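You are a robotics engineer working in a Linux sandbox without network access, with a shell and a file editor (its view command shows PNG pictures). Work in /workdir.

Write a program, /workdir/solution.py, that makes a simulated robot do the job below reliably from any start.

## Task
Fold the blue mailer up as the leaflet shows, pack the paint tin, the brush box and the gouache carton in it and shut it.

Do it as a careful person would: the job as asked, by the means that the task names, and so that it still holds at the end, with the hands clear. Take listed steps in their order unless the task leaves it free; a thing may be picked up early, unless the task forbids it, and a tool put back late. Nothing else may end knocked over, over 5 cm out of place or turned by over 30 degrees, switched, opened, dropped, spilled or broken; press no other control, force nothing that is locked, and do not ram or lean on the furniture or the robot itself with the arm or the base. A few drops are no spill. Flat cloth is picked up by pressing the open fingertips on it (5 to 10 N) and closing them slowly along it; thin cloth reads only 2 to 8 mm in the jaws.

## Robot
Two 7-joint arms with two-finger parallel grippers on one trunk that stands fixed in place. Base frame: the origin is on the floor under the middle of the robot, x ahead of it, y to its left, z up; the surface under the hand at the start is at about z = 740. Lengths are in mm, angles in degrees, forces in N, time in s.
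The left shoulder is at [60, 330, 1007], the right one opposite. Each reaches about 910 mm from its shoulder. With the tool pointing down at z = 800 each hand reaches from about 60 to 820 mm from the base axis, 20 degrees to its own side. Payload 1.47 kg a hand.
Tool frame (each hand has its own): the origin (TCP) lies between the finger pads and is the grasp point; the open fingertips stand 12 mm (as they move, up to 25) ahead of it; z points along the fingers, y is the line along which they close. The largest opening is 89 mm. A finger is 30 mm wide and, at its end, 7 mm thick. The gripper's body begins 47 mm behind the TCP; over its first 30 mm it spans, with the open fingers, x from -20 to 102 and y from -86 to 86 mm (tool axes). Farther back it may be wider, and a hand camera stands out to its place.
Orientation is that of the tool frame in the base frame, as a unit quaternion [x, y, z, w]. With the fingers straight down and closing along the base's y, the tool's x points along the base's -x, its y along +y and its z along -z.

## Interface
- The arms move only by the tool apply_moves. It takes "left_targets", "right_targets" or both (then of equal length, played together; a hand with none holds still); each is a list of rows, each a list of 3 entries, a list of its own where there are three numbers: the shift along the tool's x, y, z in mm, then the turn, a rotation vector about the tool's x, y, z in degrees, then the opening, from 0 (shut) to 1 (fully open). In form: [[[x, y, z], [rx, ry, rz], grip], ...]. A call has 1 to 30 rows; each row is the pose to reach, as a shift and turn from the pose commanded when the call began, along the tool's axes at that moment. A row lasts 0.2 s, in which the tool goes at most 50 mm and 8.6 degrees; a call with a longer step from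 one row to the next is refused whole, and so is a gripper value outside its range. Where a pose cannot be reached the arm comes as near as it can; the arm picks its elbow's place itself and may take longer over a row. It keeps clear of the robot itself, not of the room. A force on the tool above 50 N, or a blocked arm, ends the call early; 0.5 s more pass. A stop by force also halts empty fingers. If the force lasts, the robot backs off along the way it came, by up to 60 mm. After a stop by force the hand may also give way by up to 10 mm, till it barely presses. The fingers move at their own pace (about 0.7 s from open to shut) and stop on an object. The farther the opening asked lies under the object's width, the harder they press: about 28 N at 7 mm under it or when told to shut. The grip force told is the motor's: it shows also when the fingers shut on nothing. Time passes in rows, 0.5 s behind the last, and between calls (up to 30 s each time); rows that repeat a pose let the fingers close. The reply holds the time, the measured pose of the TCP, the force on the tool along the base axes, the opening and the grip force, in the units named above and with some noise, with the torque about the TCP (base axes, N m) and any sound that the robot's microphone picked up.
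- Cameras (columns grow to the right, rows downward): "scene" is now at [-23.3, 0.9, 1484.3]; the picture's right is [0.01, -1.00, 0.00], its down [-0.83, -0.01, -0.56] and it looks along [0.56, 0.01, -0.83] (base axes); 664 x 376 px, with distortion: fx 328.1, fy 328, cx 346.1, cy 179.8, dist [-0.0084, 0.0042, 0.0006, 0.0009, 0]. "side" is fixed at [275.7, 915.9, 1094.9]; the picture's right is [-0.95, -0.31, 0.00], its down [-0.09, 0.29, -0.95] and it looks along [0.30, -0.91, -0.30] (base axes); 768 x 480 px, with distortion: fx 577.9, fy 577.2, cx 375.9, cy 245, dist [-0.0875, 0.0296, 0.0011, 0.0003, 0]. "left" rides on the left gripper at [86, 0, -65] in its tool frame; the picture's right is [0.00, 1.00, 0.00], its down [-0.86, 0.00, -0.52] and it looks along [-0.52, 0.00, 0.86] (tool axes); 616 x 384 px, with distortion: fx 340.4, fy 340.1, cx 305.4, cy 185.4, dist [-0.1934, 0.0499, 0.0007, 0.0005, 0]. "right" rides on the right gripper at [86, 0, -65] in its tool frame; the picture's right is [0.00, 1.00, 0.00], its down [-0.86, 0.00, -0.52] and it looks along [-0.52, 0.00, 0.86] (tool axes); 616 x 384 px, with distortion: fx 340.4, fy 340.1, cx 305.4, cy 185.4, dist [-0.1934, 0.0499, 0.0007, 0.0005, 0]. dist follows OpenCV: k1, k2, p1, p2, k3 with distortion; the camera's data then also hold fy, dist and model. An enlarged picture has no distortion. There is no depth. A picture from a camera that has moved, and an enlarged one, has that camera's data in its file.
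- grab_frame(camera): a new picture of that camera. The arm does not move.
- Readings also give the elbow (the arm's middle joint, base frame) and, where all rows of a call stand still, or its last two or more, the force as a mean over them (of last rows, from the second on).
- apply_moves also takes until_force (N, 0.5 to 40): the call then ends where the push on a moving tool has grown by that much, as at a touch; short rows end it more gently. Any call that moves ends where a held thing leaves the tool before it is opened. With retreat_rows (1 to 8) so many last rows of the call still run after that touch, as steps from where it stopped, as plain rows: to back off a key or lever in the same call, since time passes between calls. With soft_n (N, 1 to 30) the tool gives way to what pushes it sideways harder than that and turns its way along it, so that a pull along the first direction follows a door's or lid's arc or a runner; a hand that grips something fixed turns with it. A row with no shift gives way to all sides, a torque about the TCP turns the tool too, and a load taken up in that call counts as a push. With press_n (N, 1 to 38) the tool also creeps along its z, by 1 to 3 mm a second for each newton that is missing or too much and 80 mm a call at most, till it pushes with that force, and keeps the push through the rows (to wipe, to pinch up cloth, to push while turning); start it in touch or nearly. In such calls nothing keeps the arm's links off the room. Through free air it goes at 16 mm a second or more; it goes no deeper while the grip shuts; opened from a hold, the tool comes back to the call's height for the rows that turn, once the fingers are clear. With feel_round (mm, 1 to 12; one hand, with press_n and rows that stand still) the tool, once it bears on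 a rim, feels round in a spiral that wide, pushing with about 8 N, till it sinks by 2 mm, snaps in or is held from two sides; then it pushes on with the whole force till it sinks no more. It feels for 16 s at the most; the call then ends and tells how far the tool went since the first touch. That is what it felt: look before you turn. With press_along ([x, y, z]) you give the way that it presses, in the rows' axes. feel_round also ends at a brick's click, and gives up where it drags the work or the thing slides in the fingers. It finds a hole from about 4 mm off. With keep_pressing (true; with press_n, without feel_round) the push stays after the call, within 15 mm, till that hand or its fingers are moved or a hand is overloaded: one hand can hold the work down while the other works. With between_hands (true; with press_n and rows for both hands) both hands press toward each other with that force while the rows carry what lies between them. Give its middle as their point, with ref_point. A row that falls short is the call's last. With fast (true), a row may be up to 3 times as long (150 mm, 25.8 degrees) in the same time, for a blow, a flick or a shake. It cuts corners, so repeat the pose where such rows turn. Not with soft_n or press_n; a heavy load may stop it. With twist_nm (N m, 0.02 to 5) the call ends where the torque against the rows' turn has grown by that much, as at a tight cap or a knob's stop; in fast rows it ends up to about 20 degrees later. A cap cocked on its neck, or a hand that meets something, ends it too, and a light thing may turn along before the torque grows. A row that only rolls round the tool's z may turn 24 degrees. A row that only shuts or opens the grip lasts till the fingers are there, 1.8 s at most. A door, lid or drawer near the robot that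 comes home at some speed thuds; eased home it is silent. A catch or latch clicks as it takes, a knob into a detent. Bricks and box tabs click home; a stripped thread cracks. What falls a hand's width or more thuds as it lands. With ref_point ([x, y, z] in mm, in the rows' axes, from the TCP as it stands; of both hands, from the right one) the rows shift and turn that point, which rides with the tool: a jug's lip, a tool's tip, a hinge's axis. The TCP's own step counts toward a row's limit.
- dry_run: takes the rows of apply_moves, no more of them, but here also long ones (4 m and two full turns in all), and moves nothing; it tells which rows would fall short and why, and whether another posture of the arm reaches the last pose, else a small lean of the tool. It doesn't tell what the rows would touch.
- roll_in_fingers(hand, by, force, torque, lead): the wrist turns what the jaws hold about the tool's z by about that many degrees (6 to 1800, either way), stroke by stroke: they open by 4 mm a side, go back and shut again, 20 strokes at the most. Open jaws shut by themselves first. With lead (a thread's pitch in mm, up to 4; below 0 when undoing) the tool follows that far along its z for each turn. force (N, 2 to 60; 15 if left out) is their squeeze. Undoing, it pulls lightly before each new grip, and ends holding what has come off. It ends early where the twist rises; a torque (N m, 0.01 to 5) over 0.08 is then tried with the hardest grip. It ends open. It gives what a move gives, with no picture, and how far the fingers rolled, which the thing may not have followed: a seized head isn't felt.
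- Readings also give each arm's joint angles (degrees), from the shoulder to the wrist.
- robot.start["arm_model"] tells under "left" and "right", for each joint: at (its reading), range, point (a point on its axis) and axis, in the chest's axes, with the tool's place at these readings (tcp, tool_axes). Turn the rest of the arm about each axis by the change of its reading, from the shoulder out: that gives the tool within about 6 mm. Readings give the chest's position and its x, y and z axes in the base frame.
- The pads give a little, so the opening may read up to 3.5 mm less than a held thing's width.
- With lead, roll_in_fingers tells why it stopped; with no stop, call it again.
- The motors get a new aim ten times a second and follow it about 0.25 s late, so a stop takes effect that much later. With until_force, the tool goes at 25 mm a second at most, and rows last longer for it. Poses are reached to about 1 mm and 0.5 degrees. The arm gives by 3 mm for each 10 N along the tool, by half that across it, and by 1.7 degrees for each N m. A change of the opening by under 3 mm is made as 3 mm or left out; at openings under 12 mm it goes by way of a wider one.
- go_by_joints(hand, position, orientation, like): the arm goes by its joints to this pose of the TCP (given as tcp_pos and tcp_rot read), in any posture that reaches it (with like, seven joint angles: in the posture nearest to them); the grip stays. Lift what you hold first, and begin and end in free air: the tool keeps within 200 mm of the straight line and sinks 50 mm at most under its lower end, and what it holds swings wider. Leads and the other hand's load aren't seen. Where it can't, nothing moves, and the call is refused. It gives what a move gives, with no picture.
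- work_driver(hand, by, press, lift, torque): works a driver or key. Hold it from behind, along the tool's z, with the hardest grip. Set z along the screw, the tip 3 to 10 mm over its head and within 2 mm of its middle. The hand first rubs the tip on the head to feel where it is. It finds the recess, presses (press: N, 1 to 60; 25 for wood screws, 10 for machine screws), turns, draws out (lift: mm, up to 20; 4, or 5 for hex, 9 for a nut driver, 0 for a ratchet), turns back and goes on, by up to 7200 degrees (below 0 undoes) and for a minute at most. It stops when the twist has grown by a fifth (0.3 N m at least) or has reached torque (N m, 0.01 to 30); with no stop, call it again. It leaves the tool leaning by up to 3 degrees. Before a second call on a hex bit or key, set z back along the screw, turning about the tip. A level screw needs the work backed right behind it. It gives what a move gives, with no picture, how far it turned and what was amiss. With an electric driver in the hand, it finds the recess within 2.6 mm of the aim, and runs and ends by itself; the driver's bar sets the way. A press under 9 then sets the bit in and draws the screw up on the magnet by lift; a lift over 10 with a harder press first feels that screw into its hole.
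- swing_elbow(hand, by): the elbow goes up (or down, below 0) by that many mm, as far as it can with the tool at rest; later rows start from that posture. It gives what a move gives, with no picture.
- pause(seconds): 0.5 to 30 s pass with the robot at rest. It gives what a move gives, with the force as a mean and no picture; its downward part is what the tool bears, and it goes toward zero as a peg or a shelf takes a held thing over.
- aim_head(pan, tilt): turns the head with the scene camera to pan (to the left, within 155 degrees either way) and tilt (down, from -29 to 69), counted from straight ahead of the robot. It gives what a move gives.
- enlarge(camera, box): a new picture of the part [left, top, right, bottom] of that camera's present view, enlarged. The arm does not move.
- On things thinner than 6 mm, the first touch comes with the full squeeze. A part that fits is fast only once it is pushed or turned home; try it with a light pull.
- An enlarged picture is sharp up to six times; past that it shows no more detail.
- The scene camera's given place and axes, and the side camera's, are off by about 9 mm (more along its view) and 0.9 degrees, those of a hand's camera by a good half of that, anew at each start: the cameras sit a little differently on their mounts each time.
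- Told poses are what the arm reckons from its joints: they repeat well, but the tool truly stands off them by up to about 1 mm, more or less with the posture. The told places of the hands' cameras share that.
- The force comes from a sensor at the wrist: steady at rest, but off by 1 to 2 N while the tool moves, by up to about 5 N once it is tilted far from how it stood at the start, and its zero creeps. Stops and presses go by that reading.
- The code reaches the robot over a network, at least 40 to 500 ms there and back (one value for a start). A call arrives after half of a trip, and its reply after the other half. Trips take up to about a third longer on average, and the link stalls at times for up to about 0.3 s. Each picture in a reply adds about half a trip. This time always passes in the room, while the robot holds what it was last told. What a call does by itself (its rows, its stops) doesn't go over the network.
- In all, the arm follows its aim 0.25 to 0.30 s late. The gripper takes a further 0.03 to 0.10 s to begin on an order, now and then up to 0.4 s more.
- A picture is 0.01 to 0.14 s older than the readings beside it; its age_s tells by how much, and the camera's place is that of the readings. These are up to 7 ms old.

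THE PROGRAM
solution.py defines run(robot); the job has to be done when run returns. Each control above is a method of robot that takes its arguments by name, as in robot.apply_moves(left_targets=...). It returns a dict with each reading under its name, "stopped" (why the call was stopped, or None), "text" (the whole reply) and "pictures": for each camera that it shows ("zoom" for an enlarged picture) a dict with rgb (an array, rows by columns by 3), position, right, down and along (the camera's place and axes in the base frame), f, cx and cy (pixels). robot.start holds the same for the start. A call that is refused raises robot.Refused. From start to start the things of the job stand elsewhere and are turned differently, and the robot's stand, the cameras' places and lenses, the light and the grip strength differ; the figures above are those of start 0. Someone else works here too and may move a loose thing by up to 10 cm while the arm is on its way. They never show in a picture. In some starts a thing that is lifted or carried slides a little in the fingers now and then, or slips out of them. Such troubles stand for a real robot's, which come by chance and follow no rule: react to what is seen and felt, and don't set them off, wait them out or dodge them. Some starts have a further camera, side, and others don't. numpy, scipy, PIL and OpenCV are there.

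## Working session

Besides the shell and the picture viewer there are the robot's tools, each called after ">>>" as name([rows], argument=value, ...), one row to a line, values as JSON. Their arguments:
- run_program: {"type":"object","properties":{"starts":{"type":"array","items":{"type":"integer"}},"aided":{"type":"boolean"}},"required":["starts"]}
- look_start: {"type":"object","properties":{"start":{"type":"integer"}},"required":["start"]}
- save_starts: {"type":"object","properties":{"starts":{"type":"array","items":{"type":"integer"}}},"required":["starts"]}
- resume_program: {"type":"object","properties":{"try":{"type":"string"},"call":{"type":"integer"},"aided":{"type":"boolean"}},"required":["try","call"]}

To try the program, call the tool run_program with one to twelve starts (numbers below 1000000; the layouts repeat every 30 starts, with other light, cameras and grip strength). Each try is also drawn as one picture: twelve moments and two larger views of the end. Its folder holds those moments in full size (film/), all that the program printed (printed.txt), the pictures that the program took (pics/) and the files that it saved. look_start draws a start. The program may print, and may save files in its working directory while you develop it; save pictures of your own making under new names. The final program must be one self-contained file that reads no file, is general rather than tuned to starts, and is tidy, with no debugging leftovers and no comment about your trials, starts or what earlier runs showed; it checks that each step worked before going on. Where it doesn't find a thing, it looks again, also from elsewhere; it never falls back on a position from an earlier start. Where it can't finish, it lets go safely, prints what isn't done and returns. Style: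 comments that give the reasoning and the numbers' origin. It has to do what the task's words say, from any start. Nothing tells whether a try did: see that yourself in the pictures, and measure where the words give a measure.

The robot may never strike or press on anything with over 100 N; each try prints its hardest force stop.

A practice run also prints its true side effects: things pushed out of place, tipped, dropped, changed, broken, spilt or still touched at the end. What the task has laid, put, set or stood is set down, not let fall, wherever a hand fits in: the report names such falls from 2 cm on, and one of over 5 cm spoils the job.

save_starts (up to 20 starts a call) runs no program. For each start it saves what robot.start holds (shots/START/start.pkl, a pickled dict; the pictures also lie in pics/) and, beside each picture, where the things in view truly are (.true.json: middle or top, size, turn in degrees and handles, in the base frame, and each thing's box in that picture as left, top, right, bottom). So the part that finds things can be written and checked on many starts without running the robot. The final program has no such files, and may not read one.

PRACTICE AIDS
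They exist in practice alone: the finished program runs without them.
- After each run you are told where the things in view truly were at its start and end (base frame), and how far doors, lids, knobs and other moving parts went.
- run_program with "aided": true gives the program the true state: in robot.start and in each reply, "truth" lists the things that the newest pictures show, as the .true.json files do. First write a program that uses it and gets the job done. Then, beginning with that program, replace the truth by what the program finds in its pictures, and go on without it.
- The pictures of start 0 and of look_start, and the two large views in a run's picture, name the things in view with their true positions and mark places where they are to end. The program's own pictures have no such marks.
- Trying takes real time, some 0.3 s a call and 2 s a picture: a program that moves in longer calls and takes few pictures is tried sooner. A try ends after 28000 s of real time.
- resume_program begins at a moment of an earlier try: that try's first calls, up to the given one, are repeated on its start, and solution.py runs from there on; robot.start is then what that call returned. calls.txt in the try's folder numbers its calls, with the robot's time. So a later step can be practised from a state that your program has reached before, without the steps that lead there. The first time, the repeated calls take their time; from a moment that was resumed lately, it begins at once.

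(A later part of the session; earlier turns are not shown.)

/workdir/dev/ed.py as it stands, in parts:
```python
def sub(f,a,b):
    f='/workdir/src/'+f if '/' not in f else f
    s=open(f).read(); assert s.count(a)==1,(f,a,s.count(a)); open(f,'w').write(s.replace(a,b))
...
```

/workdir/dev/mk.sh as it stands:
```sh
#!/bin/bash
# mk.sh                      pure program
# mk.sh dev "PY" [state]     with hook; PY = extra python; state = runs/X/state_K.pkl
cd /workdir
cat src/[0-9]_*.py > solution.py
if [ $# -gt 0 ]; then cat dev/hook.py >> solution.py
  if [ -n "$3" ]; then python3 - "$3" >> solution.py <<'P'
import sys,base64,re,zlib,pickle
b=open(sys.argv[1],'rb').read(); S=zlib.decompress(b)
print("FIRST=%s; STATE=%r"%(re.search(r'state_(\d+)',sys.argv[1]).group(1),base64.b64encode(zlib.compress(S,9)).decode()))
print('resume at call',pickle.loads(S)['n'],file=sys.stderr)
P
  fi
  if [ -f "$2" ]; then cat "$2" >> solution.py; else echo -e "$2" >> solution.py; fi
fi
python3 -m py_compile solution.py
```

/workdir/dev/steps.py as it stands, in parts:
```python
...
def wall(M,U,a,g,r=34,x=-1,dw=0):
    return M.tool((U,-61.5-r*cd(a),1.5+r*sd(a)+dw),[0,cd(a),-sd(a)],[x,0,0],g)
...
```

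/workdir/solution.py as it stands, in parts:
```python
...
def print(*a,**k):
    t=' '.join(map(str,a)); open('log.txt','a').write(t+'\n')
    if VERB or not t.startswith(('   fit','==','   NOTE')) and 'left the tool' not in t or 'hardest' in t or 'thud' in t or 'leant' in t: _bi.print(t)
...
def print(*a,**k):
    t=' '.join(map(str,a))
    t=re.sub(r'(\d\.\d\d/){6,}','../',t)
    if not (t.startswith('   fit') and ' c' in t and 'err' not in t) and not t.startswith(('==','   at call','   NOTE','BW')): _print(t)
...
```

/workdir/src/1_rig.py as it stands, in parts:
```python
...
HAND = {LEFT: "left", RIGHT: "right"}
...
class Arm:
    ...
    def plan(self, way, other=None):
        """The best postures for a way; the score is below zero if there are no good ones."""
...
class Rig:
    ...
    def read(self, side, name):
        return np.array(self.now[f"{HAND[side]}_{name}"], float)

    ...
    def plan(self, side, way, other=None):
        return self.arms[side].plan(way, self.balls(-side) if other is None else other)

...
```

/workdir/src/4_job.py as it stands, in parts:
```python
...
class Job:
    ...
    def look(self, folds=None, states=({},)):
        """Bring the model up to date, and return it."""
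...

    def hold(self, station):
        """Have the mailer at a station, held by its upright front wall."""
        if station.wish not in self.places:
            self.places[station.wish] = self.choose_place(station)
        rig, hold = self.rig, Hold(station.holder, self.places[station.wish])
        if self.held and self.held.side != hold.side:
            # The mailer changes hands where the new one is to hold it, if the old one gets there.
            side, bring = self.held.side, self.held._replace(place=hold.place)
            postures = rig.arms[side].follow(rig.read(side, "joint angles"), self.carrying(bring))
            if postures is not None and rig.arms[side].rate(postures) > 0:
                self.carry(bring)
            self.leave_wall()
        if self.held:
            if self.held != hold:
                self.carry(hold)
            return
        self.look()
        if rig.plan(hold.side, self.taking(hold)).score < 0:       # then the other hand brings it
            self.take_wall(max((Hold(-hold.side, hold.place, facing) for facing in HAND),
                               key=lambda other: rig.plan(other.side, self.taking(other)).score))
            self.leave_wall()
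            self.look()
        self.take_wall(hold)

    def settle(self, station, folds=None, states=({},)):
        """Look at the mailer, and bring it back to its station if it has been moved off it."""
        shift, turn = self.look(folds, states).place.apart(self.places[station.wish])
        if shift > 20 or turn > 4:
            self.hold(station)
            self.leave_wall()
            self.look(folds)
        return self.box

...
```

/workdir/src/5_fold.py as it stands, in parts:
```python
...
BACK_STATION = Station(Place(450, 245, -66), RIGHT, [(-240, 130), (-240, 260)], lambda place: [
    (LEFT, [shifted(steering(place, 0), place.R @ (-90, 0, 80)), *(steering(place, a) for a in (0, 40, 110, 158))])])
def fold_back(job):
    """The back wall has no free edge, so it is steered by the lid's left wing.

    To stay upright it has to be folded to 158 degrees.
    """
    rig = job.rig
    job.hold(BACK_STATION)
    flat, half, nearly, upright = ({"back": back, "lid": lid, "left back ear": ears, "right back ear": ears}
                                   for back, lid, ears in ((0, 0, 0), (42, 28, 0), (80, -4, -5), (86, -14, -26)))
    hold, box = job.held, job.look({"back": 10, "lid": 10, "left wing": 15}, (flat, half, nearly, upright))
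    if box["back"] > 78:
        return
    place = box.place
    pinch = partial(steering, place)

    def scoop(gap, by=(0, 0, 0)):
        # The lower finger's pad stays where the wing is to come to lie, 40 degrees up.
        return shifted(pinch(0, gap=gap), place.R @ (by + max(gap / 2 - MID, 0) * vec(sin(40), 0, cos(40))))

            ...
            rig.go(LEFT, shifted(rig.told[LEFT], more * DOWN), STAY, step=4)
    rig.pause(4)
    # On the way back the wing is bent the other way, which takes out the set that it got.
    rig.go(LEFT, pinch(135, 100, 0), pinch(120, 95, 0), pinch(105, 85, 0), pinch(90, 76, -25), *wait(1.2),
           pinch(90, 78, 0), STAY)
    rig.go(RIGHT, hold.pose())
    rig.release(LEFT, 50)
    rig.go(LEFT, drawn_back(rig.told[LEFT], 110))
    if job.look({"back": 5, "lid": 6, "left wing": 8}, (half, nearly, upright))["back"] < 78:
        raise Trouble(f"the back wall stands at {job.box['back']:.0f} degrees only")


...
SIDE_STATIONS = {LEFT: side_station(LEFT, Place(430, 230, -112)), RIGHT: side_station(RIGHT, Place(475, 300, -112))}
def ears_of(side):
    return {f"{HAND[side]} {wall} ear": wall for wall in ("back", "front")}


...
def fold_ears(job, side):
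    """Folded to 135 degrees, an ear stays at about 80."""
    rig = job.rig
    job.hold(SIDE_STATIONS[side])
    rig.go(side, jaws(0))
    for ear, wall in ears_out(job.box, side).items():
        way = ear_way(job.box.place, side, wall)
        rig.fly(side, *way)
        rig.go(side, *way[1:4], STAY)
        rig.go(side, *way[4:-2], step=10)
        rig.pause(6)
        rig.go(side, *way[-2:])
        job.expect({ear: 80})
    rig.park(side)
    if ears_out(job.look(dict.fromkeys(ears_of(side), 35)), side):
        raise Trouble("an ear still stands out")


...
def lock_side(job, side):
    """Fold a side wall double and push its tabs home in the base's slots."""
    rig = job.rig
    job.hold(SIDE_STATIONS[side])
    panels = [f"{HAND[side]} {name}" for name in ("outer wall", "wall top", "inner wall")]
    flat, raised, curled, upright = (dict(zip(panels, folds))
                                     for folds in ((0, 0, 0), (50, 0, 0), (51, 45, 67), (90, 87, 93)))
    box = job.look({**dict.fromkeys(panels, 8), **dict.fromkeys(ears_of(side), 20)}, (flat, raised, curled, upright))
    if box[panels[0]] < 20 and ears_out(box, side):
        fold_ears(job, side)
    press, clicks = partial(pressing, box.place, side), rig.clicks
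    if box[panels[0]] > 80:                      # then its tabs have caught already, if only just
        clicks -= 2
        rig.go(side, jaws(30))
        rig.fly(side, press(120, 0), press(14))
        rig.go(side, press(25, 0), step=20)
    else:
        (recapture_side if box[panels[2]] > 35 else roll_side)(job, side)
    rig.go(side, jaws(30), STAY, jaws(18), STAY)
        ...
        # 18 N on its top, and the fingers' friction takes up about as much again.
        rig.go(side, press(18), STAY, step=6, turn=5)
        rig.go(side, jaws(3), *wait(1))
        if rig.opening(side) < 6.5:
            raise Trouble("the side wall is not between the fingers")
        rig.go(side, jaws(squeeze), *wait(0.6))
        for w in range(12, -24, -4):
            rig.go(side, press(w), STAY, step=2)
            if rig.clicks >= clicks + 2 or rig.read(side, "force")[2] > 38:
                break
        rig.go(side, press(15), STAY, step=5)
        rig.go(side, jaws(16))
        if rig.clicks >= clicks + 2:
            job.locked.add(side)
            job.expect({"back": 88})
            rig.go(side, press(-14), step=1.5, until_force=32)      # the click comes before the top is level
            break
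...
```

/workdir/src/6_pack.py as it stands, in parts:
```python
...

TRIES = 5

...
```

```bash
cd /workdir; python3 - <<'E'
exec(open('dev/ed.py').read())
sub('4_job.py','''    def hold(self, station):
        """Have the mailer at a station, held by its upright front wall."""''','''    def hold(self, station, folds=None, states=({},)):
        """Have the mailer at a station, held by its upright front wall.  The folds and states are
        those that an earlier try may have left it in."""''')
sub('4_job.py','''            return
        self.look()
        if rig.plan(hold.side''','''            return
        self.look(folds, states)
        if rig.plan(hold.side''')
sub('5_fold.py','''    job.hold(BACK_STATION)
    flat, half, nearly, upright = ({"back": back, "lid": lid, "left back ear": ears, "right back ear": ears}
                                   for back, lid, ears in ((0, 0, 0), (42, 28, 0), (80, -4, -5), (86, -14, -26)))
    hold, box = job.held, job.look({"back": 10, "lid": 10, "left wing": 15}, (flat, half, nearly, upright))
''','''    folds = {"back": 10, "lid": 10, "left wing": 15}
    states = [{"back": back, "lid": lid, "left back ear": ears, "right back ear": ears}
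              for back, lid, ears in ((0, 0, 0), (42, 28, 0), (80, -4, -5), (86, -14, -26))]
    job.hold(BACK_STATION, folds, states)
    hold, box = job.held, job.look(folds, states)
''')
sub('5_fold.py','''"left wing": 8}, (half, nearly, upright))''','''"left wing": 8}, states[1:])''')
sub('5_fold.py','''    job.hold(SIDE_STATIONS[side])
    panels = [f"{HAND[side]} {name}" for name in ("outer wall", "wall top", "inner wall")]
    flat, raised, curled, upright = (dict(zip(panels, folds))
                                     for folds in ((0, 0, 0), (50, 0, 0), (51, 45, 67), (90, 87, 93)))
    box = job.look({**dict.fromkeys(panels, 8), **dict.fromkeys(ears_of(side), 20)}, (flat, raised, curled, upright))
''','''    panels = [f"{HAND[side]} {name}" for name in ("outer wall", "wall top", "inner wall")]
    folds = {**dict.fromkeys(panels, 8), **dict.fromkeys(ears_of(side), 20)}
    flat, raised, curled, upright = (dict(zip(panels, angles))
                                     for angles in ((0, 0, 0), (50, 0, 0), (51, 45, 67), (90, 87, 93)))
    job.hold(SIDE_STATIONS[side], folds, (flat, raised, curled, upright))
    box = job.look(folds, (flat, raised, curled, upright))
''')
sub('5_fold.py','''rig.read(side, "force")[2] > 38:''','''np.linalg.norm(rig.read(side, "force")) > 38:''')
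E
dev/f.sh 098_start79 196 226 | cut -c1-190; grep -n "def hold" -A28 src/4_job.py
```

```text
196 apply 479s |l -98,-4,118 F-1,-1,2 g36 |r 65,-66,47 F0,-0,0 g3 | FW=90 LBE=90 LIW=110 LOW=90 LWT=69 RBE=90 RFE=90 RIW=91 ROW=90 RWT=88 @2,-5,2 1
197 apply 480s |l -98,-4,117 F-2,-1,1 g36 |r 64,-66,46 F-1,-0,2 g3 | FW=90 LBE=90 LIW=110 LOW=90 LWT=69 RBE=90 RFE=90 RIW=91 ROW=90 RWT=88 @1,-6,1 1
198 apply 482s |l -98,-4,117 F-2,-1,2 g36 |r 64,-66,45 F0,0,0 g60 | FW=90 LBE=90 LIW=110 LOW=90 LWT=69 RBE=90 RFE=90 RIW=91 ROW=90 RWT=88 @1,-6,1 1
199 apply 483s |l -98,-4,117 F-1,-1,2 g36 |r 66,-66,136 F0,0,0 g60 | FW=90 LBE=90 LFE=90 LIW=110 LOW=90 LWT=69 RFE=90 RIW=91 RWT=88 @1,-6,1 1
200 go_by 486s |l -98,-4,117 F-1,-1,2 g36 | BW=88 FW=90 LBE=90 LFE=90 LIW=110 LOW=90 LWT=69 RWT=88 @1,-6,1 1
201 go_by 492s | BW=88 FW=90 LBE=90 LFE=90 LIW=110 LOW=90 LWT=69 @1,-6,1 1
206 go_by 499s |r 68,-61,137 F0,0,0 g60 | BW=88 FW=90 LWT=69 RBE=90 RFE=90 RIW=91 ROW=90 RWT=88 @3,-0,1 -1
207 apply 501s |r 68,-61,97 F0,-0,0 g60 | BW=88 FW=90 LFE=90 LWT=69 RBE=90 RFE=90 RIW=91 ROW=90 RWT=88 @3,-0,1 -1
209 apply 503s |r 68,-61,45 F0,0,0 g60 | BW=88 FW=90 LFE=90 LIW=110 RBE=90 RFE=90 RIW=91 ROW=90 RWT=88 @4,0,1 -0
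210 apply 505s |r 68,-61,45 F0,0,0 g3 | BW=88 FW=90 LFE=90 LIW=110 RBE=90 RFE=90 RIW=91 ROW=90 RWT=88 @4,0,2 1
211 apply 508s |r 69,-57,51 F-0,-0,3 g3 | BW=88 FW=90 LFE=87 LIW=64 RBE=90 RFE=90 RIW=91 ROW=90 RWT=88 @7,5,1 -1
214 apply 513s |r 67,-61,51 F0,-0,3 g3 | BW=88 FW=90 LFE=87 LIW=64 RBE=90 RFE=90 RIW=91 ROW=90 RWT=88 @4,0,1 -0
215 go_by 519s |l -195,-15,116 F1,3,-2 g71 |r 67,-61,51 F0,-0,4 g3 | BW=88 FW=90 LIW=64 LOW=50 LWT=51 RBE=90 RFE=90 RIW=91 ROW=90 RWT=88 @4,0,1 -0
216 apply 526s |l -85,-14,61 F-1,1,-1 g47 |r 67,-61,51 F1,-0,4 g3 | FW=90 LBE=89 LFE=89 LIW=64 LOW=82 LWT=51 RFE=90 RIW=91 ROW=90 RWT=88 @5,2,2 -0
217 apply 529s |l -99,-14,25 F1,-0,1 g76 |r 66,-61,51 F1,-0,6 g3 | FW=90 LBE=89 LFE=89 LIW=96 LOW=87 LWT=47 RBE=90 RFE=90 RIW=91 ROW=90 RWT=88 @4,0,2 -0
218 apply 532s |l -99,-15,25 F1,-0,-0 g18 |r 66,-62,51 F1,-1,5 g3 | FW=90 LBE=90 LFE=90 LIW=108 LOW=90 LWT=69 RBE=90 RFE=90 RIW=91 ROW=90 RWT=88 @3,0,2 -0
219 apply 533s |l -99,-35,18 F0,-0,3 g18 |r 66,-62,51 F-1,-1,5 g3 | FW=90 LBE=90 LFE=90 LIW=108 LOW=90 LWT=69 RBE=90 RFE=90 RIW=91 ROW=90 RWT=88 @3,-1,1 1
220 apply 536s |l -97,-35,18 F2,0,2 g9 |r 65,-62,51 F-2,-1,3 g3 | FW=90 LBE=90 LFE=90 LIW=110 LOW=90 LWT=70 RBE=90 RFE=90 RIW=91 ROW=90 RWT=88 @2,-1,2 1
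221 apply 538s |l -97,-35,18 F-1,-0,2 g9 |r 66,-62,51 F-0,-1,4 g3 | FW=90 LBE=90 LFE=90 LIW=110 LOW=90 LWT=70 RBE=90 RFE=90 RIW=91 ROW=90 RWT=88 @3,-1,1 1
222 apply 540s |l -98,-34,18 F5,-8,18 g9 |r 65,-62,51 F-1,-0,4 g3 | FW=90 LBE=90 LFE=90 LIW=110 LOW=90 LWT=71 RBE=90 RFE=90 RIW=91 ROW=90 RWT=88 @2,-0,2 -0
223 apply 542s |l -98,-34,18 F5,-9,27 g9 |r 65,-62,51 F-3,-0,2 g3 | FW=90 LBE=90 LFE=90 LIW=107 LOW=90 LWT=74 RBE=90 RFE=90 RIW=91 ROW=90 RWT=88 @2,-0,2 -0
224 apply 544s |l -98,-31,11 F3,-3,17 g9 |r 65,-61,51 F-1,-0,3 g3 | FW=90 LBE=90 LFE=90 LIW=97 LOW=90 LWT=84 RBE=90 RFE=90 RIW=91 ROW=90 RWT=88 @2,-0,2 -0
225 apply 545s |l -99,-35,14 F0,0,1 g10 |r 65,-63,51 F-2,-2,4 g3 | FW=90 LBE=90 LFE=90 LIW=96 LOW=90 LWT=84 RBE=90 RFE=90 RIW=91 ROW=90 RWT=88 @1,-1,2 1
226 apply 547s |l -99,-35,15 F0,-1,1 g16 |r 66,-62,51 F-1,-0,3 g3 | FW=90 LBE=90 LFE=90 LIW=97 LOW=90 LWT=82 RBE=90 RFE=90 RIW=91 ROW=90 RWT=88 @4,-1,2 -0
193:    def hold(self, station, folds=None, states=({},)):
194-        """Have the mailer at a station, held by its upright front wall.  The folds and states are
195-        those that an earlier try may have left it in."""
196-        if station.wish not in self.places:
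197-            self.places[station.wish] = self.choose_place(station)
198-        rig, hold = self.rig, Hold(station.holder, self.places[station.wish])
199-        if self.held and self.held.side != hold.side:
200-            # The mailer changes hands where the new one is to hold it, if the old one gets there.
201-            side, bring = self.held.side, self.held._replace(place=hold.place)
202-            postures = rig.arms[side].follow(rig.read(side, "joint angles"), self.carrying(bring))
203-            if postures is not None and rig.arms[side].rate(postures) > 0:
204-                self.carry(bring)
205-            self.leave_wall()
206-        if self.held:
207-            if self.held != hold:
208-                self.carry(hold)
209-            return
210-        self.look(folds, states)
211-        if rig.plan(hold.side, self.taking(hold)).score < 0:       # then the other hand brings it
212-            self.take_wall(max((Hold(-hold.side, hold.place, facing) for facing in HAND),
213-                               key=lambda other: rig.plan(other.side, self.taking(other)).score))
214-            self.leave_wall()
215-            self.look()
216-        self.take_wall(hold)
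217-
218-    def settle(self, station, folds=None, states=({},)):
219-        """Look at the mailer, and bring it back to its station if it has been moved off it."""
220-        shift, turn = self.look(folds, states).place.apart(self.places[station.wish])
221-        if shift > 20 or turn > 4:
```

```bash
cd /workdir; ls view | head -40; ls runs | head -12; ls runs/00*/pics 2>/dev/null | head -30
```

```text
leaf.png
m.png
r.png
scenes0.png
scenes1.png
scenes2.png
z.png
003_start0
004_start0
005_start4
006_start2
007_start2
008_start2
009_start2
010_start2
011_start2
012_start2
013_start2
014_start2
runs/003_start0/pics:
000_left.json
000_left.png
000_right.json
000_right.png
000_scene.json
000_scene.png
000_side.json
000_side.png
001_zoom.json
001_zoom.png
002_zoom.json
002_zoom.png
003_zoom.json
003_zoom.png
004_zoom.json
004_zoom.png

runs/004_start0/pics:
000_left.json
000_left.png
000_right.json
000_right.png
000_scene.json
000_scene.png
000_side.json
000_side.png
004_zoom.json
004_zoom.png
006_zoom.json
```

View /workdir/view/leaf.png

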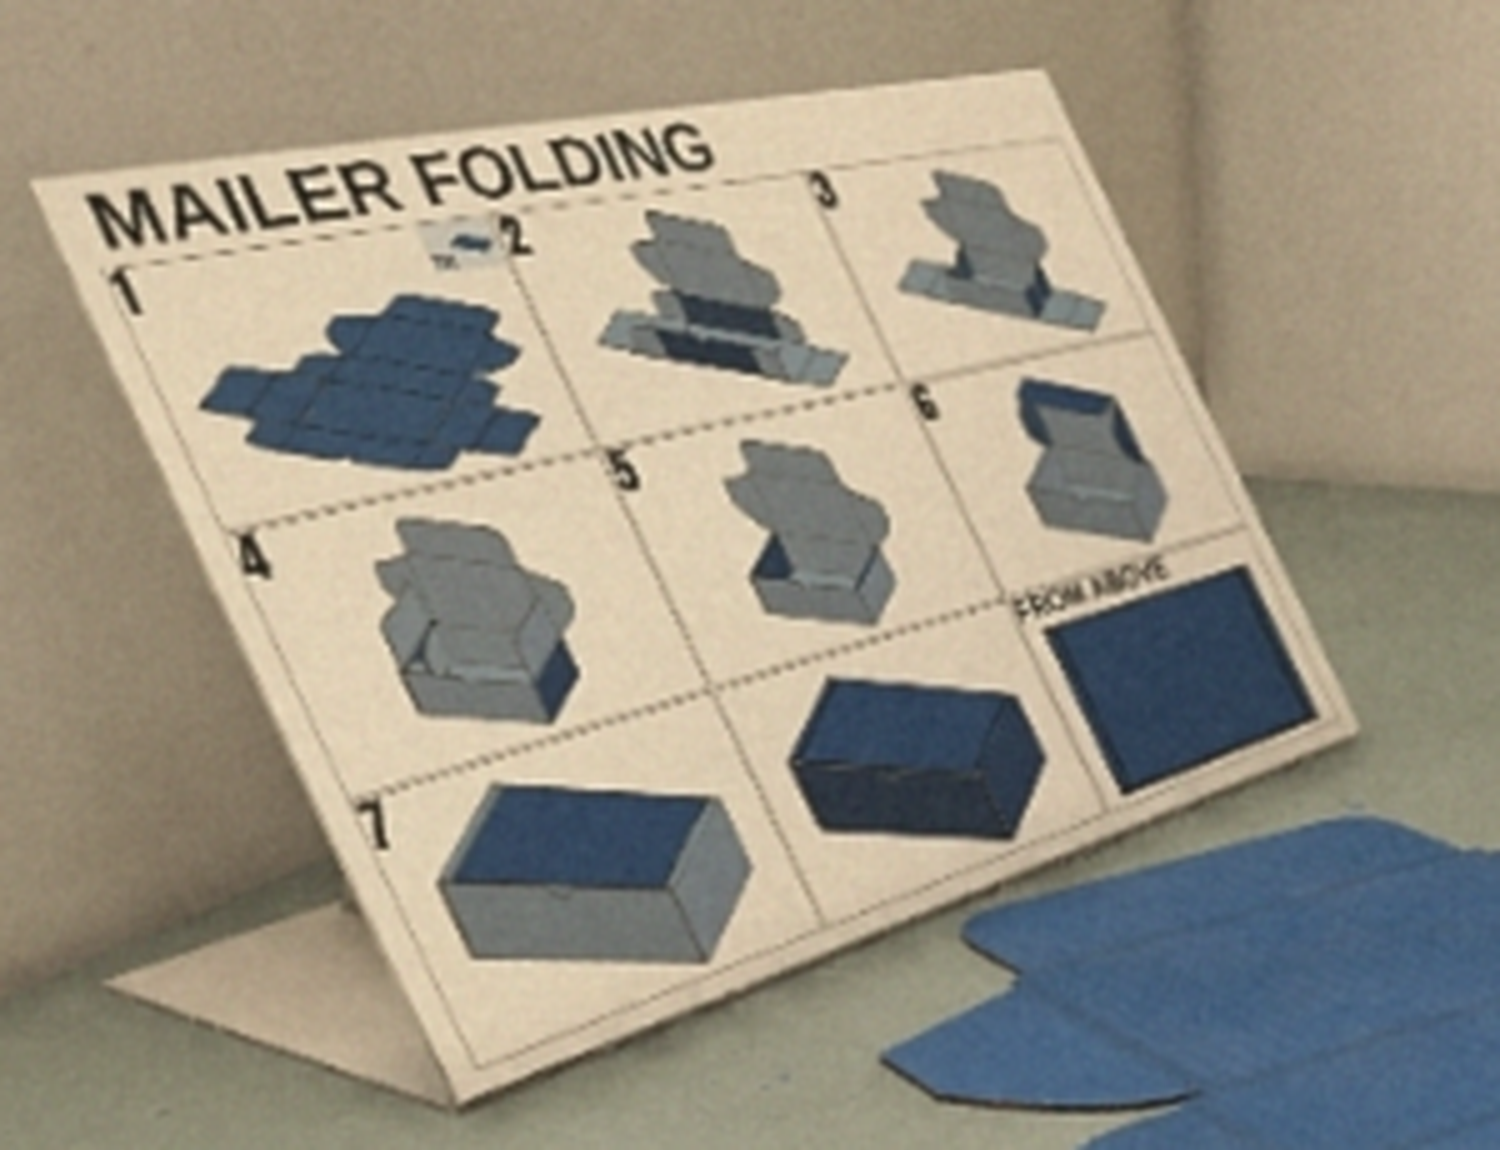

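```bash
cd /workdir; df -h . | tail -1; dev/mk.sh; python3 - <<'E'
import re,ast,collections
s=open('/workdir/solution.py').read(); t=ast.parse(s)
names=set()
for n in ast.walk(t):
    if isinstance(n,(ast.FunctionDef,ast.ClassDef)): names.add(n.name)
    if isinstance(n,ast.Name) and isinstance(n.ctx,ast.Store): names.add(n.id)
    if isinstance(n,ast.Attribute) and isinstance(n.ctx,ast.Store): names.add(n.attr)
    if isinstance(n,ast.arg): names.add(n.arg)
use=collections.Counter([n.id for n in ast.walk(t) if isinstance(n,ast.Name) and isinstance(n.ctx,ast.Load)]+[n.attr for n in ast.walk(t) if isinstance(n,ast.Attribute) and isinstance(n.ctx,ast.Load)])
print([n for n in names if not use[n]])
for f in ast.walk(t):
    if isinstance(f,ast.FunctionDef):
        st={n.id for n in ast.walk(f) if isinstance(n,ast.Name) and isinstance(n.ctx,ast.Store)}|{a.arg for a in f.args.args}
        ld={n.id for n in ast.walk(f) if isinstance(n,ast.Name) and isinstance(n.ctx,ast.Load)}
        if st-ld-{'_','self'}: print(f.name,st-ld-{'_','self'})
print(max(map(len,s.split('\n'))),sum(len(l)>110 for l in s.split('\n')),sum(len(l)>120 for l in s.split('\n')))
E
```

```text
/dev/vda        252G  5.4G   76G   7% /
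['run', '__getitem__', '_']
119 28 0
```

```bash
cd /workdir; sed -i 's/^TRIES = 5/TRIES = 6/' src/6_pack.py; rm -rf dev/src_1400; cp -r src dev/src_1400; dev/mk.sh dev "VERB=0"; python3 dev/fake.py 3 2>&1 | tail -5
```

```text
   t=139 cpu=8
   (450,245,-66)
   park: {jnt: 20, elb: 47, armF: 201, wallF: 0, tab: 205, leaf: 171, boxF: 251}
   ding up the front wall: {jnt: 41, elb: 54, arm: 20, wall: 21, tab: 60, leaf: 214, armF: 21, wallF: 17, boxF: 50}
   folding up the back wall: TROUBLE the back wall stands at 42 degrees only
```

>>> run_program(starts=[80,81,82,83,84,85,86,87,88,89,90,91], aided=true)

```text
start 80: the program ran to its end; ended at 815 s after 390 calls; force stops 0; side effects: none; picture: runs/103_start80/film.png
truly, at the start (base frame, mm): blue mailer middle [346.0, 109.0, 741.0], turned -120.0 degrees; paint tin middle [319.0, -327.0, 757.0], turned 87.0 degrees; blue mailer inside top [349.0, 107.0, 743.0], turned -120.0 degrees; brush box middle [397.0, -330.0, 757.0], turned 87.0 degrees; gouache carton middle [463.0, -333.0, 757.0], turned 87.0 degrees; blue mailer back wall middle [429.0, 61.0, 741.0], turned to -0.0 degrees (shut 90.0, open 0.0); blue mailer lid middle [511.0, 13.0, 741.0], turned to -0.0 degrees (shut 90.0, open 0.0); blue mailer left back ear middle [492.0, 172.0, 741.0], turned to 0.0 degrees (shut 90.0, open 0.0); blue mailer left lid wing middle [570.0, 115.0, 741.0], turned to 0.0 degrees (shut 90.0, open 0.0); blue mailer right back ear middle [364.0, -49.0, 741.0], turned to 0.0 degrees (shut 90.0, open 0.0); blue mailer right lid wing middle [452.0, -89.0, 741.0], turned to 0.0 degrees (shut 90.0, open 0.0); goods board middle [389.0, -330.0, 744.0], turned 87.0 degrees; blue mailer tuck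 flap middle [589.0, -32.0, 741.0], turned to -0.0 degrees (shut 90.0, open 0.0); blue mailer left outer wall middle [415.0, 228.0, 741.0], turned to 0.0 degrees (shut 90.0, open 0.0); blue mailer right outer wall middle [277.0, -10.0, 741.0], turned to 0.0 degrees (shut 90.0, open 0.0); blue mailer left wall top middle [434.0, 261.0, 741.0], turned to 0.0 degrees (shut 90.0, open 0.0)
truly, at the end (base frame, mm): blue mailer middle [455.0, 141.0, 741.0], turned -94.0 degrees; paint tin middle [453.0, 141.0, 751.0], turned 86.0 degrees; blue mailer inside top [459.0, 141.0, 743.0], turned -94.0 degrees; brush box middle [454.0, 140.0, 767.0], turned 86.0 degrees; gouache carton middle [453.0, 141.0, 783.0], turned 86.0 degrees; goods board middle [389.0, -330.0, 744.0], turned 87.0 degrees; blue mailer left wall top middle [462.0, 241.0, 810.0], turned to 93.2 degrees (shut 90.0, open 0.0); blue mailer left front ear middle [428.0, 243.0, 775.0], turned to 89.5 degrees (shut 90.0, open 0.0); blue mailer left outer wall middle [462.0, 244.0, 776.0], turned to 89.6 degrees (shut 90.0, open 0.0); blue mailer left lid wing middle [462.0, 233.0, 782.0], turned to 89.2 degrees (shut 90.0, open 0.0); blue mailer left inner wall middle [462.0, 237.0, 776.0], turned to 86.2 degrees (shut 90.0, open 0.0); blue mailer left back ear middle [495.0, 238.0, 774.0], turned to 89.6 degrees (shut 90.0, open 0.0); blue mailer lid middle [455.0, 141.0, 808.0], turned to 91.1 degrees (shut 90.0, open 0.0); yellow painting smock middle [689.0, 682.0, 772.0], its own corners (two of the hem, then the upper outer ends) [[684.0, 761.0, 741.0], [693.0, 689.0, 741.0], [591.0, 633.0, 741.0], [766.0, 737.0, 741.0]], the middle of its top edge [667.0, 599.0, 745.0], 20% lying open; blue mailer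 right wall top middle [447.0, 41.0, 811.0], turned to 89.7 degrees (shut 90.0, open 0.0); blue mailer front wall middle [393.0, 145.0, 776.0], turned to 89.3 degrees (shut 90.0, open 0.0)
truly, parts that move: blue mailer back wall turns from 90 (shut) to 0 (open) degrees: -0 at the start, -0 to 108.1 on the way, 91.1 at the end; blue mailer lid turns from 90 (shut) to 0 (open) degrees: -0 at the start, -94.2 to 91.1 on the way, 91.1 at the end; blue mailer left back ear turns from 90 (shut) to 0 (open) degrees: 0 at the start, -57.3 to 139.2 on the way, 89.6 at the end; blue mailer left lid wing turns from 90 (shut) to 0 (open) degrees: 0 at the start, -3.6 to 172 on the way, 89.2 at the end; blue mailer right back ear turns from 90 (shut) to 0 (open) degrees: 0 at the start, -30.5 to 136.1 on the way, 89.6 at the end; blue mailer right lid wing turns from 90 (shut) to 0 (open) degrees: 0 at the start, -4.8 to 172 on the way, 89.2 at the end; blue mailer tuck flap turns from 90 (shut) to 0 (open) degrees: -0 at the start, -1.1 to 119.8 on the way, 88.5 at the end; blue mailer left outer wall turns from 90 (shut) to 0 (open) degrees: 0 at the start, -0.1 to 90.1 on the way, 89.6 at the end
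   WALL 2 -107
   at call 80 BW=84 FW=89 LBE=-12 LLW=-2 RBE=-12 lid=-17
Trouble in folding up the back wall: the back wall stands at 76 degrees only.
The mailer is folded, packed and shut.
BW=91 FW=89 LBE=90 LFE=90 LIW=86 LLW=89 LOW=90 LWT=93 RBE=90 RFE=90 RIW=90 RLW=89 ROW=90 RWT=90 TF=88 lid=91

start 81: the program ran to its end; ended at 756 s after 362 calls; force stops 0; side effects: none; picture: runs/103_start81/film.png
truly, at the start (base frame, mm): blue mailer middle [383.0, 99.0, 741.0], turned -80.0 degrees; paint tin middle [443.0, -277.0, 757.0], turned -15.0 degrees; blue mailer inside top [387.0, 100.0, 743.0], turned -80.0 degrees; brush box middle [423.0, -352.0, 757.0], turned -15.0 degrees; gouache carton middle [406.0, -417.0, 757.0], turned -15.0 degrees; blue mailer right back ear middle [498.0, -11.0, 741.0], turned to 0.0 degrees (shut 90.0, open 0.0); blue mailer right lid wing middle [591.0, 15.0, 741.0], turned to 0.0 degrees (shut 90.0, open 0.0); goods board middle [425.0, -345.0, 744.0], turned -15.0 degrees; blue mailer back wall middle [478.0, 115.0, 741.0], turned to -0.0 degrees (shut 90.0, open 0.0); blue mailer right outer wall middle [406.0, -37.0, 741.0], turned to 0.0 degrees (shut 90.0, open 0.0); blue mailer lid middle [571.0, 131.0, 741.0], turned to -0.0 degrees (shut 90.0, open 0.0); blue mailer right wall top middle [412.0, -74.0, 741.0], turned to 0.0 degrees (shut 90.0, open 0.0); blue mailer right inner wall middle [419.0, -111.0, 741.0], turned to 0.0 degrees (shut 90.0, open 0.0); blue mailer tuck flap middle [660.0, 146.0, 741.0], turned to -0.0 degrees (shut 90.0, open 0.0); blue mailer right front ear middle [311.0, -42.0, 741.0], turned to -0.0 degrees (shut 90.0, open 0.0); blue mailer left back ear middle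 [455.0, 241.0, 741.0], turned to 0.0 degrees (shut 90.0, open 0.0)
truly, at the end (base frame, mm): blue mailer middle [452.0, 139.0, 741.0], turned -93.0 degrees; paint tin middle [452.0, 139.0, 751.0], turned 87.0 degrees; blue mailer inside top [456.0, 139.0, 743.0], turned -93.0 degrees; brush box middle [452.0, 140.0, 767.0], turned 87.0 degrees; gouache carton middle [451.0, 139.0, 783.0], turned -92.0 degrees; goods board middle [425.0, -345.0, 744.0], turned -15.0 degrees; blue mailer left wall top middle [456.0, 239.0, 810.0], turned to 92.2 degrees (shut 90.0, open 0.0); blue mailer left front ear middle [422.0, 241.0, 775.0], turned to 89.5 degrees (shut 90.0, open 0.0); blue mailer left outer wall middle [457.0, 242.0, 776.0], turned to 89.6 degrees (shut 90.0, open 0.0); blue mailer left lid wing middle [457.0, 231.0, 782.0], turned to 89.2 degrees (shut 90.0, open 0.0); blue mailer left inner wall middle [456.0, 235.0, 776.0], turned to 87.2 degrees (shut 90.0, open 0.0); blue mailer left back ear middle [490.0, 237.0, 774.0], turned to 89.6 degrees (shut 90.0, open 0.0); blue mailer lid middle [452.0, 139.0, 808.0], turned to 91.1 degrees (shut 90.0, open 0.0); yellow painting smock middle [689.0, 682.0, 772.0], its own corners (two of the hem, then the upper outer ends) [[684.0, 761.0, 741.0], [693.0, 689.0, 741.0], [591.0, 633.0, 741.0], [766.0, 737.0, 741.0]], the middle of its top edge [667.0, 599.0, 745.0], 20% lying open; blue mailer right wall top middle [447.0, 39.0, 811.0], turned to 88.7 degrees (shut 90.0, open 0.0); blue mailer front wall middle [390.0, 142.0, 776.0], turned to 89.3 degrees (shut 90.0, open 0.0)
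truly, parts that move: blue mailer right back ear turns from 90 (shut) to 0 (open) degrees: 0 at the start, -31.3 to 137.4 on the way, 89.5 at the end; blue mailer right lid wing turns from 90 (shut) to 0 (open) degrees: 0 at the start, -3.9 to 172 on the way, 89.2 at the end; blue mailer back wall turns from 90 (shut) to 0 (open) degrees: -0 at the start, -0 to 102.1 on the way, 91.1 at the end; blue mailer right outer wall turns from 90 (shut) to 0 (open) degrees: 0 at the start, 0 to 90.3 on the way, 89.6 at the end; blue mailer lid turns from 90 (shut) to 0 (open) degrees: -0 at the start, -93.8 to 91.1 on the way, 91.1 at the end; blue mailer right wall top turns from 90 (shut) to 0 (open) degrees: 0 at the start, 0 to 89.9 on the way, 88.7 at the end; blue mailer right inner wall turns from 90 (shut) to 0 (open) degrees: 0 at the start, 0 to 110.7 on the way, 90.7 at the end; blue mailer tuck flap turns from 90 (shut) to 0 (open) degrees: -0 at the start, -1.2 to 119.9 on the way, 88.5 at the end
   WALL 2 -170
The mailer is folded, packed and shut.
BW=91 FW=89 LBE=90 LFE=90 LIW=87 LLW=89 LOW=90 LWT=92 RBE=90 RFE=90 RIW=91 RLW=89 ROW=90 RWT=89 TF=88 lid=91

start 82: the program ran to its end; ended at 751 s after 366 calls; force stops 0; side effects: none; picture: runs/103_start82/film.png
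truly, at the start (base frame, mm): blue mailer middle [554.0, 261.0, 741.0], turned -114.0 degrees; paint tin middle [491.0, -128.0, 757.0], turned 52.0 degrees; blue mailer inside top [558.0, 260.0, 743.0], turned -114.0 degrees; brush box middle [553.0, -175.0, 757.0], turned 52.0 degrees; gouache carton middle [605.0, -216.0, 757.0], turned 52.0 degrees; goods board middle [546.0, -170.0, 744.0], turned 52.0 degrees; blue mailer front wall middle [466.0, 300.0, 741.0], turned to 0.0 degrees (shut 90.0, open 0.0); blue mailer right front ear middle [416.0, 183.0, 741.0], turned to -0.0 degrees (shut 90.0, open 0.0); blue mailer right outer wall middle [498.0, 135.0, 741.0], turned to 0.0 degrees (shut 90.0, open 0.0); blue mailer right inner wall middle [468.0, 66.0, 741.0], turned to 0.0 degrees (shut 90.0, open 0.0); blue mailer right wall top middle [483.0, 100.0, 741.0], turned to 0.0 degrees (shut 90.0, open 0.0); blue mailer left front ear middle [518.0, 416.0, 741.0], turned to -0.0 degrees (shut 90.0, open 0.0); blue mailer back wall middle [642.0, 223.0, 741.0], turned to -0.0 degrees (shut 90.0, open 0.0); blue mailer left outer wall middle [609.0, 388.0, 741.0], turned to 0.0 degrees (shut 90.0, open 0.0); blue mailer right back ear middle [589.0, 106.0, 741.0], turned to 0.0 degrees (shut 90.0, open 0.0); blue mailer left wall top middle [625.0, 422.0, 741.0], turned to 0.0 degrees (shut 90.0, open 0.0)
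truly, at the end (base frame, mm): blue mailer middle [448.0, 144.0, 741.0], turned -94.0 degrees; paint tin middle [448.0, 144.0, 751.0], turned 86.0 degrees; blue mailer inside top [452.0, 143.0, 743.0], turned -94.0 degrees; brush box middle [447.0, 145.0, 767.0], turned 86.0 degrees; gouache carton middle [447.0, 144.0, 783.0], turned 86.0 degrees; blue mailer left wall top middle [455.0, 244.0, 810.0], turned to 93.3 degrees (shut 90.0, open 0.0); blue mailer left front ear middle [421.0, 246.0, 775.0], turned to 89.5 degrees (shut 90.0, open 0.0); blue mailer left outer wall middle [455.0, 247.0, 776.0], turned to 89.6 degrees (shut 90.0, open 0.0); blue mailer left lid wing middle [455.0, 236.0, 782.0], turned to 89.2 degrees (shut 90.0, open 0.0); goods board middle [546.0, -170.0, 744.0], turned 52.0 degrees; blue mailer left inner wall middle [455.0, 240.0, 776.0], turned to 86.1 degrees (shut 90.0, open 0.0); blue mailer left back ear middle [488.0, 241.0, 774.0], turned to 89.6 degrees (shut 90.0, open 0.0); blue mailer lid middle [448.0, 144.0, 808.0], turned to 91.1 degrees (shut 90.0, open 0.0); blue mailer front wall middle [386.0, 148.0, 776.0], turned to 89.3 degrees (shut 90.0, open 0.0); blue mailer tuck flap middle [389.0, 148.0, 775.0], turned to 88.5 degrees (shut 90.0, open 0.0); blue mailer right wall top middle [440.0, 44.0, 811.0], turned to 89.3 degrees (shut 90.0, open 0.0)
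truly, parts that move: blue mailer front wall turns from 90 (shut) to 0 (open) degrees: 0 at the start, 0 to 105.3 on the way, 89.3 at the end; blue mailer right front ear turns from 90 (shut) to 0 (open) degrees: -0 at the start, -0.3 to 136.7 on the way, 89.5 at the end; blue mailer right outer wall turns from 90 (shut) to 0 (open) degrees: 0 at the start, 0 to 90.3 on the way, 89.6 at the end; blue mailer right inner wall turns from 90 (shut) to 0 (open) degrees: 0 at the start, 0 to 116.5 on the way, 90.1 at the end; blue mailer right wall top turns from 90 (shut) to 0 (open) degrees: 0 at the start, 0 to 90.7 on the way, 89.3 at the end; blue mailer left front ear turns from 90 (shut) to 0 (open) degrees: -0 at the start, -0 to 138.3 on the way, 89.5 at the end; blue mailer back wall turns from 90 (shut) to 0 (open) degrees: -0 at the start, -0 to 102.1 on the way, 91.1 at the end; blue mailer left outer wall turns from 90 (shut) to 0 (open) degrees: 0 at the start, 0 to 90.3 on the way, 89.6 at the end
The mailer is folded, packed and shut.
BW=91 FW=89 LBE=90 LFE=90 LIW=86 LLW=89 LOW=90 LWT=93 RBE=90 RFE=90 RIW=90 RLW=89 ROW=90 RWT=89 TF=88 lid=91

start 83: the program ran to its end; ended at 666 s after 309 calls; force stops 0; side effects: none; picture: runs/103_start83/film.png
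truly, at the start (base frame, mm): blue mailer middle [345.0, 241.0, 741.0], turned -103.0 degrees; paint tin middle [371.0, -191.0, 757.0], turned 69.0 degrees; blue mailer inside top [349.0, 240.0, 743.0], turned -103.0 degrees; brush box middle [443.0, -220.0, 757.0], turned 69.0 degrees; gouache carton middle [506.0, -244.0, 757.0], turned 69.0 degrees; blue mailer back wall middle [439.0, 219.0, 741.0], turned to -0.0 degrees (shut 90.0, open 0.0); blue mailer right back ear middle [408.0, 95.0, 741.0], turned to 0.0 degrees (shut 90.0, open 0.0); blue mailer lid middle [531.0, 197.0, 741.0], turned to 0.0 degrees (shut 90.0, open 0.0); goods board middle [436.0, -217.0, 744.0], turned 69.0 degrees; blue mailer left back ear middle [467.0, 343.0, 741.0], turned to 0.0 degrees (shut 90.0, open 0.0); blue mailer right outer wall middle [313.0, 107.0, 741.0], turned to 0.0 degrees (shut 90.0, open 0.0); blue mailer left outer wall middle [377.0, 376.0, 741.0], turned to 0.0 degrees (shut 90.0, open 0.0); blue mailer front wall middle [252.0, 264.0, 741.0], turned to 0.0 degrees (shut 90.0, open 0.0); blue mailer right lid wing middle [504.0, 82.0, 741.0], turned to 0.0 degrees (shut 90.0, open 0.0); blue mailer left lid wing middle [558.0, 312.0, 741.0], turned to 0.0 degrees (shut 90.0, open 0.0); blue mailer right wall top middle [305.0, 70.0, 741.0], turned to 0.0 degrees (shut 90.0, open 0.0)
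truly, at the end (base frame, mm): blue mailer middle [459.0, 137.0, 741.0], turned -93.0 degrees; paint tin middle [459.0, 138.0, 751.0], turned 86.0 degrees; blue mailer inside top [463.0, 137.0, 743.0], turned -93.0 degrees; brush box middle [459.0, 138.0, 767.0], turned 86.0 degrees; gouache carton middle [459.0, 139.0, 783.0], turned 86.0 degrees; goods board middle [436.0, -217.0, 744.0], turned 69.0 degrees; blue mailer left wall top middle [465.0, 238.0, 810.0], turned to 93.2 degrees (shut 90.0, open 0.0); blue mailer left lid wing middle [578.0, 248.0, 843.0], turned to -2.3 degrees (shut 90.0, open 0.0); blue mailer left front ear middle [431.0, 239.0, 775.0], turned to 89.5 degrees (shut 90.0, open 0.0); blue mailer left outer wall middle [465.0, 241.0, 776.0], turned to 89.6 degrees (shut 90.0, open 0.0); blue mailer left inner wall middle [464.0, 234.0, 776.0], turned to 86.2 degrees (shut 90.0, open 0.0); blue mailer left back ear middle [498.0, 235.0, 775.0], turned to 89.6 degrees (shut 90.0, open 0.0); blue mailer right lid wing middle [563.0, 13.0, 844.0], turned to 0.0 degrees (shut 90.0, open 0.0); blue mailer right wall top middle [453.0, 37.0, 811.0], turned to 88.9 degrees (shut 90.0, open 0.0); blue mailer front wall middle [397.0, 141.0, 776.0], turned to 89.7 degrees (shut 90.0, open 0.0); blue mailer right outer wall middle [452.0, 34.0, 776.0], turned to 89.6 degrees (shut 90.0, open 0.0)
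truly, parts that move: blue mailer back wall turns from 90 (shut) to 0 (open) degrees: -0 at the start, -0 to 91.3 on the way, 90 at the end; blue mailer right back ear turns from 90 (shut) to 0 (open) degrees: 0 at the start, -29.8 to 140.9 on the way, 89.5 at the end; blue mailer lid turns from 90 (shut) to 0 (open) degrees: 0 at the start, -94 to 25.2 on the way, -56 at the end; blue mailer left back ear turns from 90 (shut) to 0 (open) degrees: 0 at the start, -56.8 to 135.8 on the way, 89.6 at the end; blue mailer right outer wall turns from 90 (shut) to 0 (open) degrees: 0 at the start, 0 to 90.3 on the way, 89.6 at the end; blue mailer left outer wall turns from 90 (shut) to 0 (open) degrees: 0 at the start, 0 to 90.3 on the way, 89.6 at the end; blue mailer front wall turns from 90 (shut) to 0 (open) degrees: 0 at the start, 0 to 105.6 on the way, 89.7 at the end; blue mailer right lid wing turns from 90 (shut) to 0 (open) degrees: 0 at the start, 0 to 0 on the way, 0 at the end
   WALL 2 -16
   at call 304 BW=90 FW=90 LBE=90 LFE=90 LIW=86 LLW=-2 LOW=90 LWT=93 RBE=90 RFE=90 RIW=90 ROW=90 RWT=89 TF=69 lid=-56
Trouble in folding the lid's wings: the left arm cannot reach there.
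   at call 305 BW=90 FW=90 LBE=90 LFE=90 LIW=86 LLW=-2 LOW=90 LWT=93 RBE=90 RFE=90 RIW=90 ROW=90 RWT=89 TF=69 lid=-56
Trouble in folding the lid's wings: the left arm cannot reach there.
   at call 306 BW=90 FW=90 LBE=90 LFE=90 LIW=86 LLW=-2 LOW=90 LWT=93 RBE=90 RFE=90 RIW=90 ROW=90 RWT=89 TF=69 lid=-56
Trouble in folding the lid's wings: the left arm cannot reach there.
   at call 307 BW=90 FW=90 LBE=90 LFE=90 LIW=86 LLW=-2 LOW=90 LWT=93 RBE=90 RFE=90 RIW=90 ROW=90 RWT=89 TF=69 lid=-56
Trouble in folding the lid's wings: the left arm cannot reach there.
   at call 308 BW=90 FW=90 LBE=90 LFE=90 LIW=86 LLW=-2 LOW=90 LWT=93 RBE=90 RFE=90 RIW=90 ROW=90 RWT=89 TF=69 lid=-56
Trouble in folding the lid's wings: the left arm cannot reach there.
   at call 309 BW=90 FW=90 LBE=90 LFE=90 LIW=86 LLW=-2 LOW=90 LWT=93 RBE=90 RFE=90 RIW=90 ROW=90 RWT=89 TF=69 lid=-56
Trouble in folding the lid's wings: the left arm cannot reach there.
Not done: folding the lid's wings, shutting the lid.
BW=90 FW=90 LBE=90 LFE=90 LIW=86 LLW=-2 LOW=90 LWT=93 RBE=90 RFE=90 RIW=90 ROW=90 RWT=89 TF=69 lid=-56

start 84: the program ran to its end; ended at 873 s after 381 calls; force stops 0; side effects: none; picture: runs/103_start84/film.png
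truly, at the start (base frame, mm): blue mailer middle [391.0, 235.0, 741.0], turned -81.0 degrees; paint tin middle [578.0, -125.0, 757.0], turned -7.0 degrees; blue mailer inside top [395.0, 235.0, 743.0], turned -81.0 degrees; brush box middle [569.0, -202.0, 757.0], turned -7.0 degrees; gouache carton middle [561.0, -268.0, 757.0], turned -7.0 degrees; blue mailer right outer wall middle [412.0, 98.0, 741.0], turned to 0.0 degrees (shut 90.0, open 0.0); blue mailer right back ear middle [504.0, 123.0, 741.0], turned to 0.0 degrees (shut 90.0, open 0.0); blue mailer back wall middle [487.0, 249.0, 741.0], turned to -0.0 degrees (shut 90.0, open 0.0); blue mailer right inner wall middle [424.0, 24.0, 741.0], turned to 0.0 degrees (shut 90.0, open 0.0); blue mailer right wall top middle [418.0, 61.0, 741.0], turned to 0.0 degrees (shut 90.0, open 0.0); blue mailer right front ear middle [317.0, 94.0, 741.0], turned to -0.0 degrees (shut 90.0, open 0.0); blue mailer front wall middle [297.0, 220.0, 741.0], turned to 0.0 degrees (shut 90.0, open 0.0); blue mailer right lid wing middle [598.0, 147.0, 741.0], turned to 0.0 degrees (shut 90.0, open 0.0); blue mailer lid middle [580.0, 263.0, 741.0], turned to -0.0 degrees (shut 90.0, open 0.0); goods board middle [570.0, -194.0, 744.0], turned -7.0 degrees; blue mailer left back ear middle [466.0, 375.0, 741.0], turned to 0.0 degrees (shut 90.0, open 0.0)
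truly, at the end (base frame, mm): blue mailer middle [448.0, 142.0, 741.0], turned -94.0 degrees; paint tin middle [448.0, 144.0, 751.0], turned -93.0 degrees; blue mailer inside top [452.0, 142.0, 743.0], turned -94.0 degrees; brush box middle [449.0, 144.0, 767.0], turned -94.0 degrees; gouache carton middle [448.0, 144.0, 783.0], turned 86.0 degrees; blue mailer left wall top middle [455.0, 242.0, 810.0], turned to 92.9 degrees (shut 90.0, open 0.0); blue mailer left front ear middle [421.0, 244.0, 775.0], turned to 89.5 degrees (shut 90.0, open 0.0); blue mailer left outer wall middle [456.0, 245.0, 776.0], turned to 89.6 degrees (shut 90.0, open 0.0); blue mailer left lid wing middle [456.0, 234.0, 782.0], turned to 89.2 degrees (shut 90.0, open 0.0); blue mailer left inner wall middle [455.0, 238.0, 776.0], turned to 86.5 degrees (shut 90.0, open 0.0); goods board middle [570.0, -194.0, 744.0], turned -7.0 degrees; blue mailer left back ear middle [489.0, 239.0, 774.0], turned to 89.6 degrees (shut 90.0, open 0.0); blue mailer lid middle [449.0, 142.0, 808.0], turned to 91.1 degrees (shut 90.0, open 0.0); blue mailer front wall middle [387.0, 146.0, 776.0], turned to 89.3 degrees (shut 90.0, open 0.0); blue mailer tuck flap middle [390.0, 146.0, 775.0], turned to 88.5 degrees (shut 90.0, open 0.0); blue mailer right wall top middle [441.0, 42.0, 811.0], turned to 88.7 degrees (shut 90.0, open 0.0)
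truly, parts that move: blue mailer right outer wall turns from 90 (shut) to 0 (open) degrees: 0 at the start, 0 to 90.3 on the way, 89.6 at the end; blue mailer right back ear turns from 90 (shut) to 0 (open) degrees: 0 at the start, -18.6 to 138 on the way, 89.5 at the end; blue mailer back wall turns from 90 (shut) to 0 (open) degrees: -0 at the start, -0 to 101.2 on the way, 91.1 at the end; blue mailer right inner wall turns from 90 (shut) to 0 (open) degrees: 0 at the start, 0 to 113.3 on the way, 90.7 at the end; blue mailer right wall top turns from 90 (shut) to 0 (open) degrees: 0 at the start, -0.1 to 91.1 on the way, 88.7 at the end; blue mailer right front ear turns from 90 (shut) to 0 (open) degrees: -0 at the start, -0.2 to 140.9 on the way, 89.5 at the end; blue mailer front wall turns from 90 (shut) to 0 (open) degrees: 0 at the start, 0 to 104.8 on the way, 89.3 at the end; blue mailer right lid wing turns from 90 (shut) to 0 (open) degrees: 0 at the start, -5.2 to 172 on the way, 89.2 at the end
   WALL 2 -15
   REFUSED 139 go_by_joints it found no way there; nothing moved
The mailer is folded, packed and shut.
BW=91 FW=89 LBE=90 LFE=90 LIW=86 LLW=89 LOW=90 LWT=93 RBE=90 RFE=90 RIW=91 RLW=89 ROW=90 RWT=89 TF=88 lid=91

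start 85: the program ran to its end; ended at 738 s after 367 calls; force stops 0; side effects: none; picture: runs/103_start85/film.png
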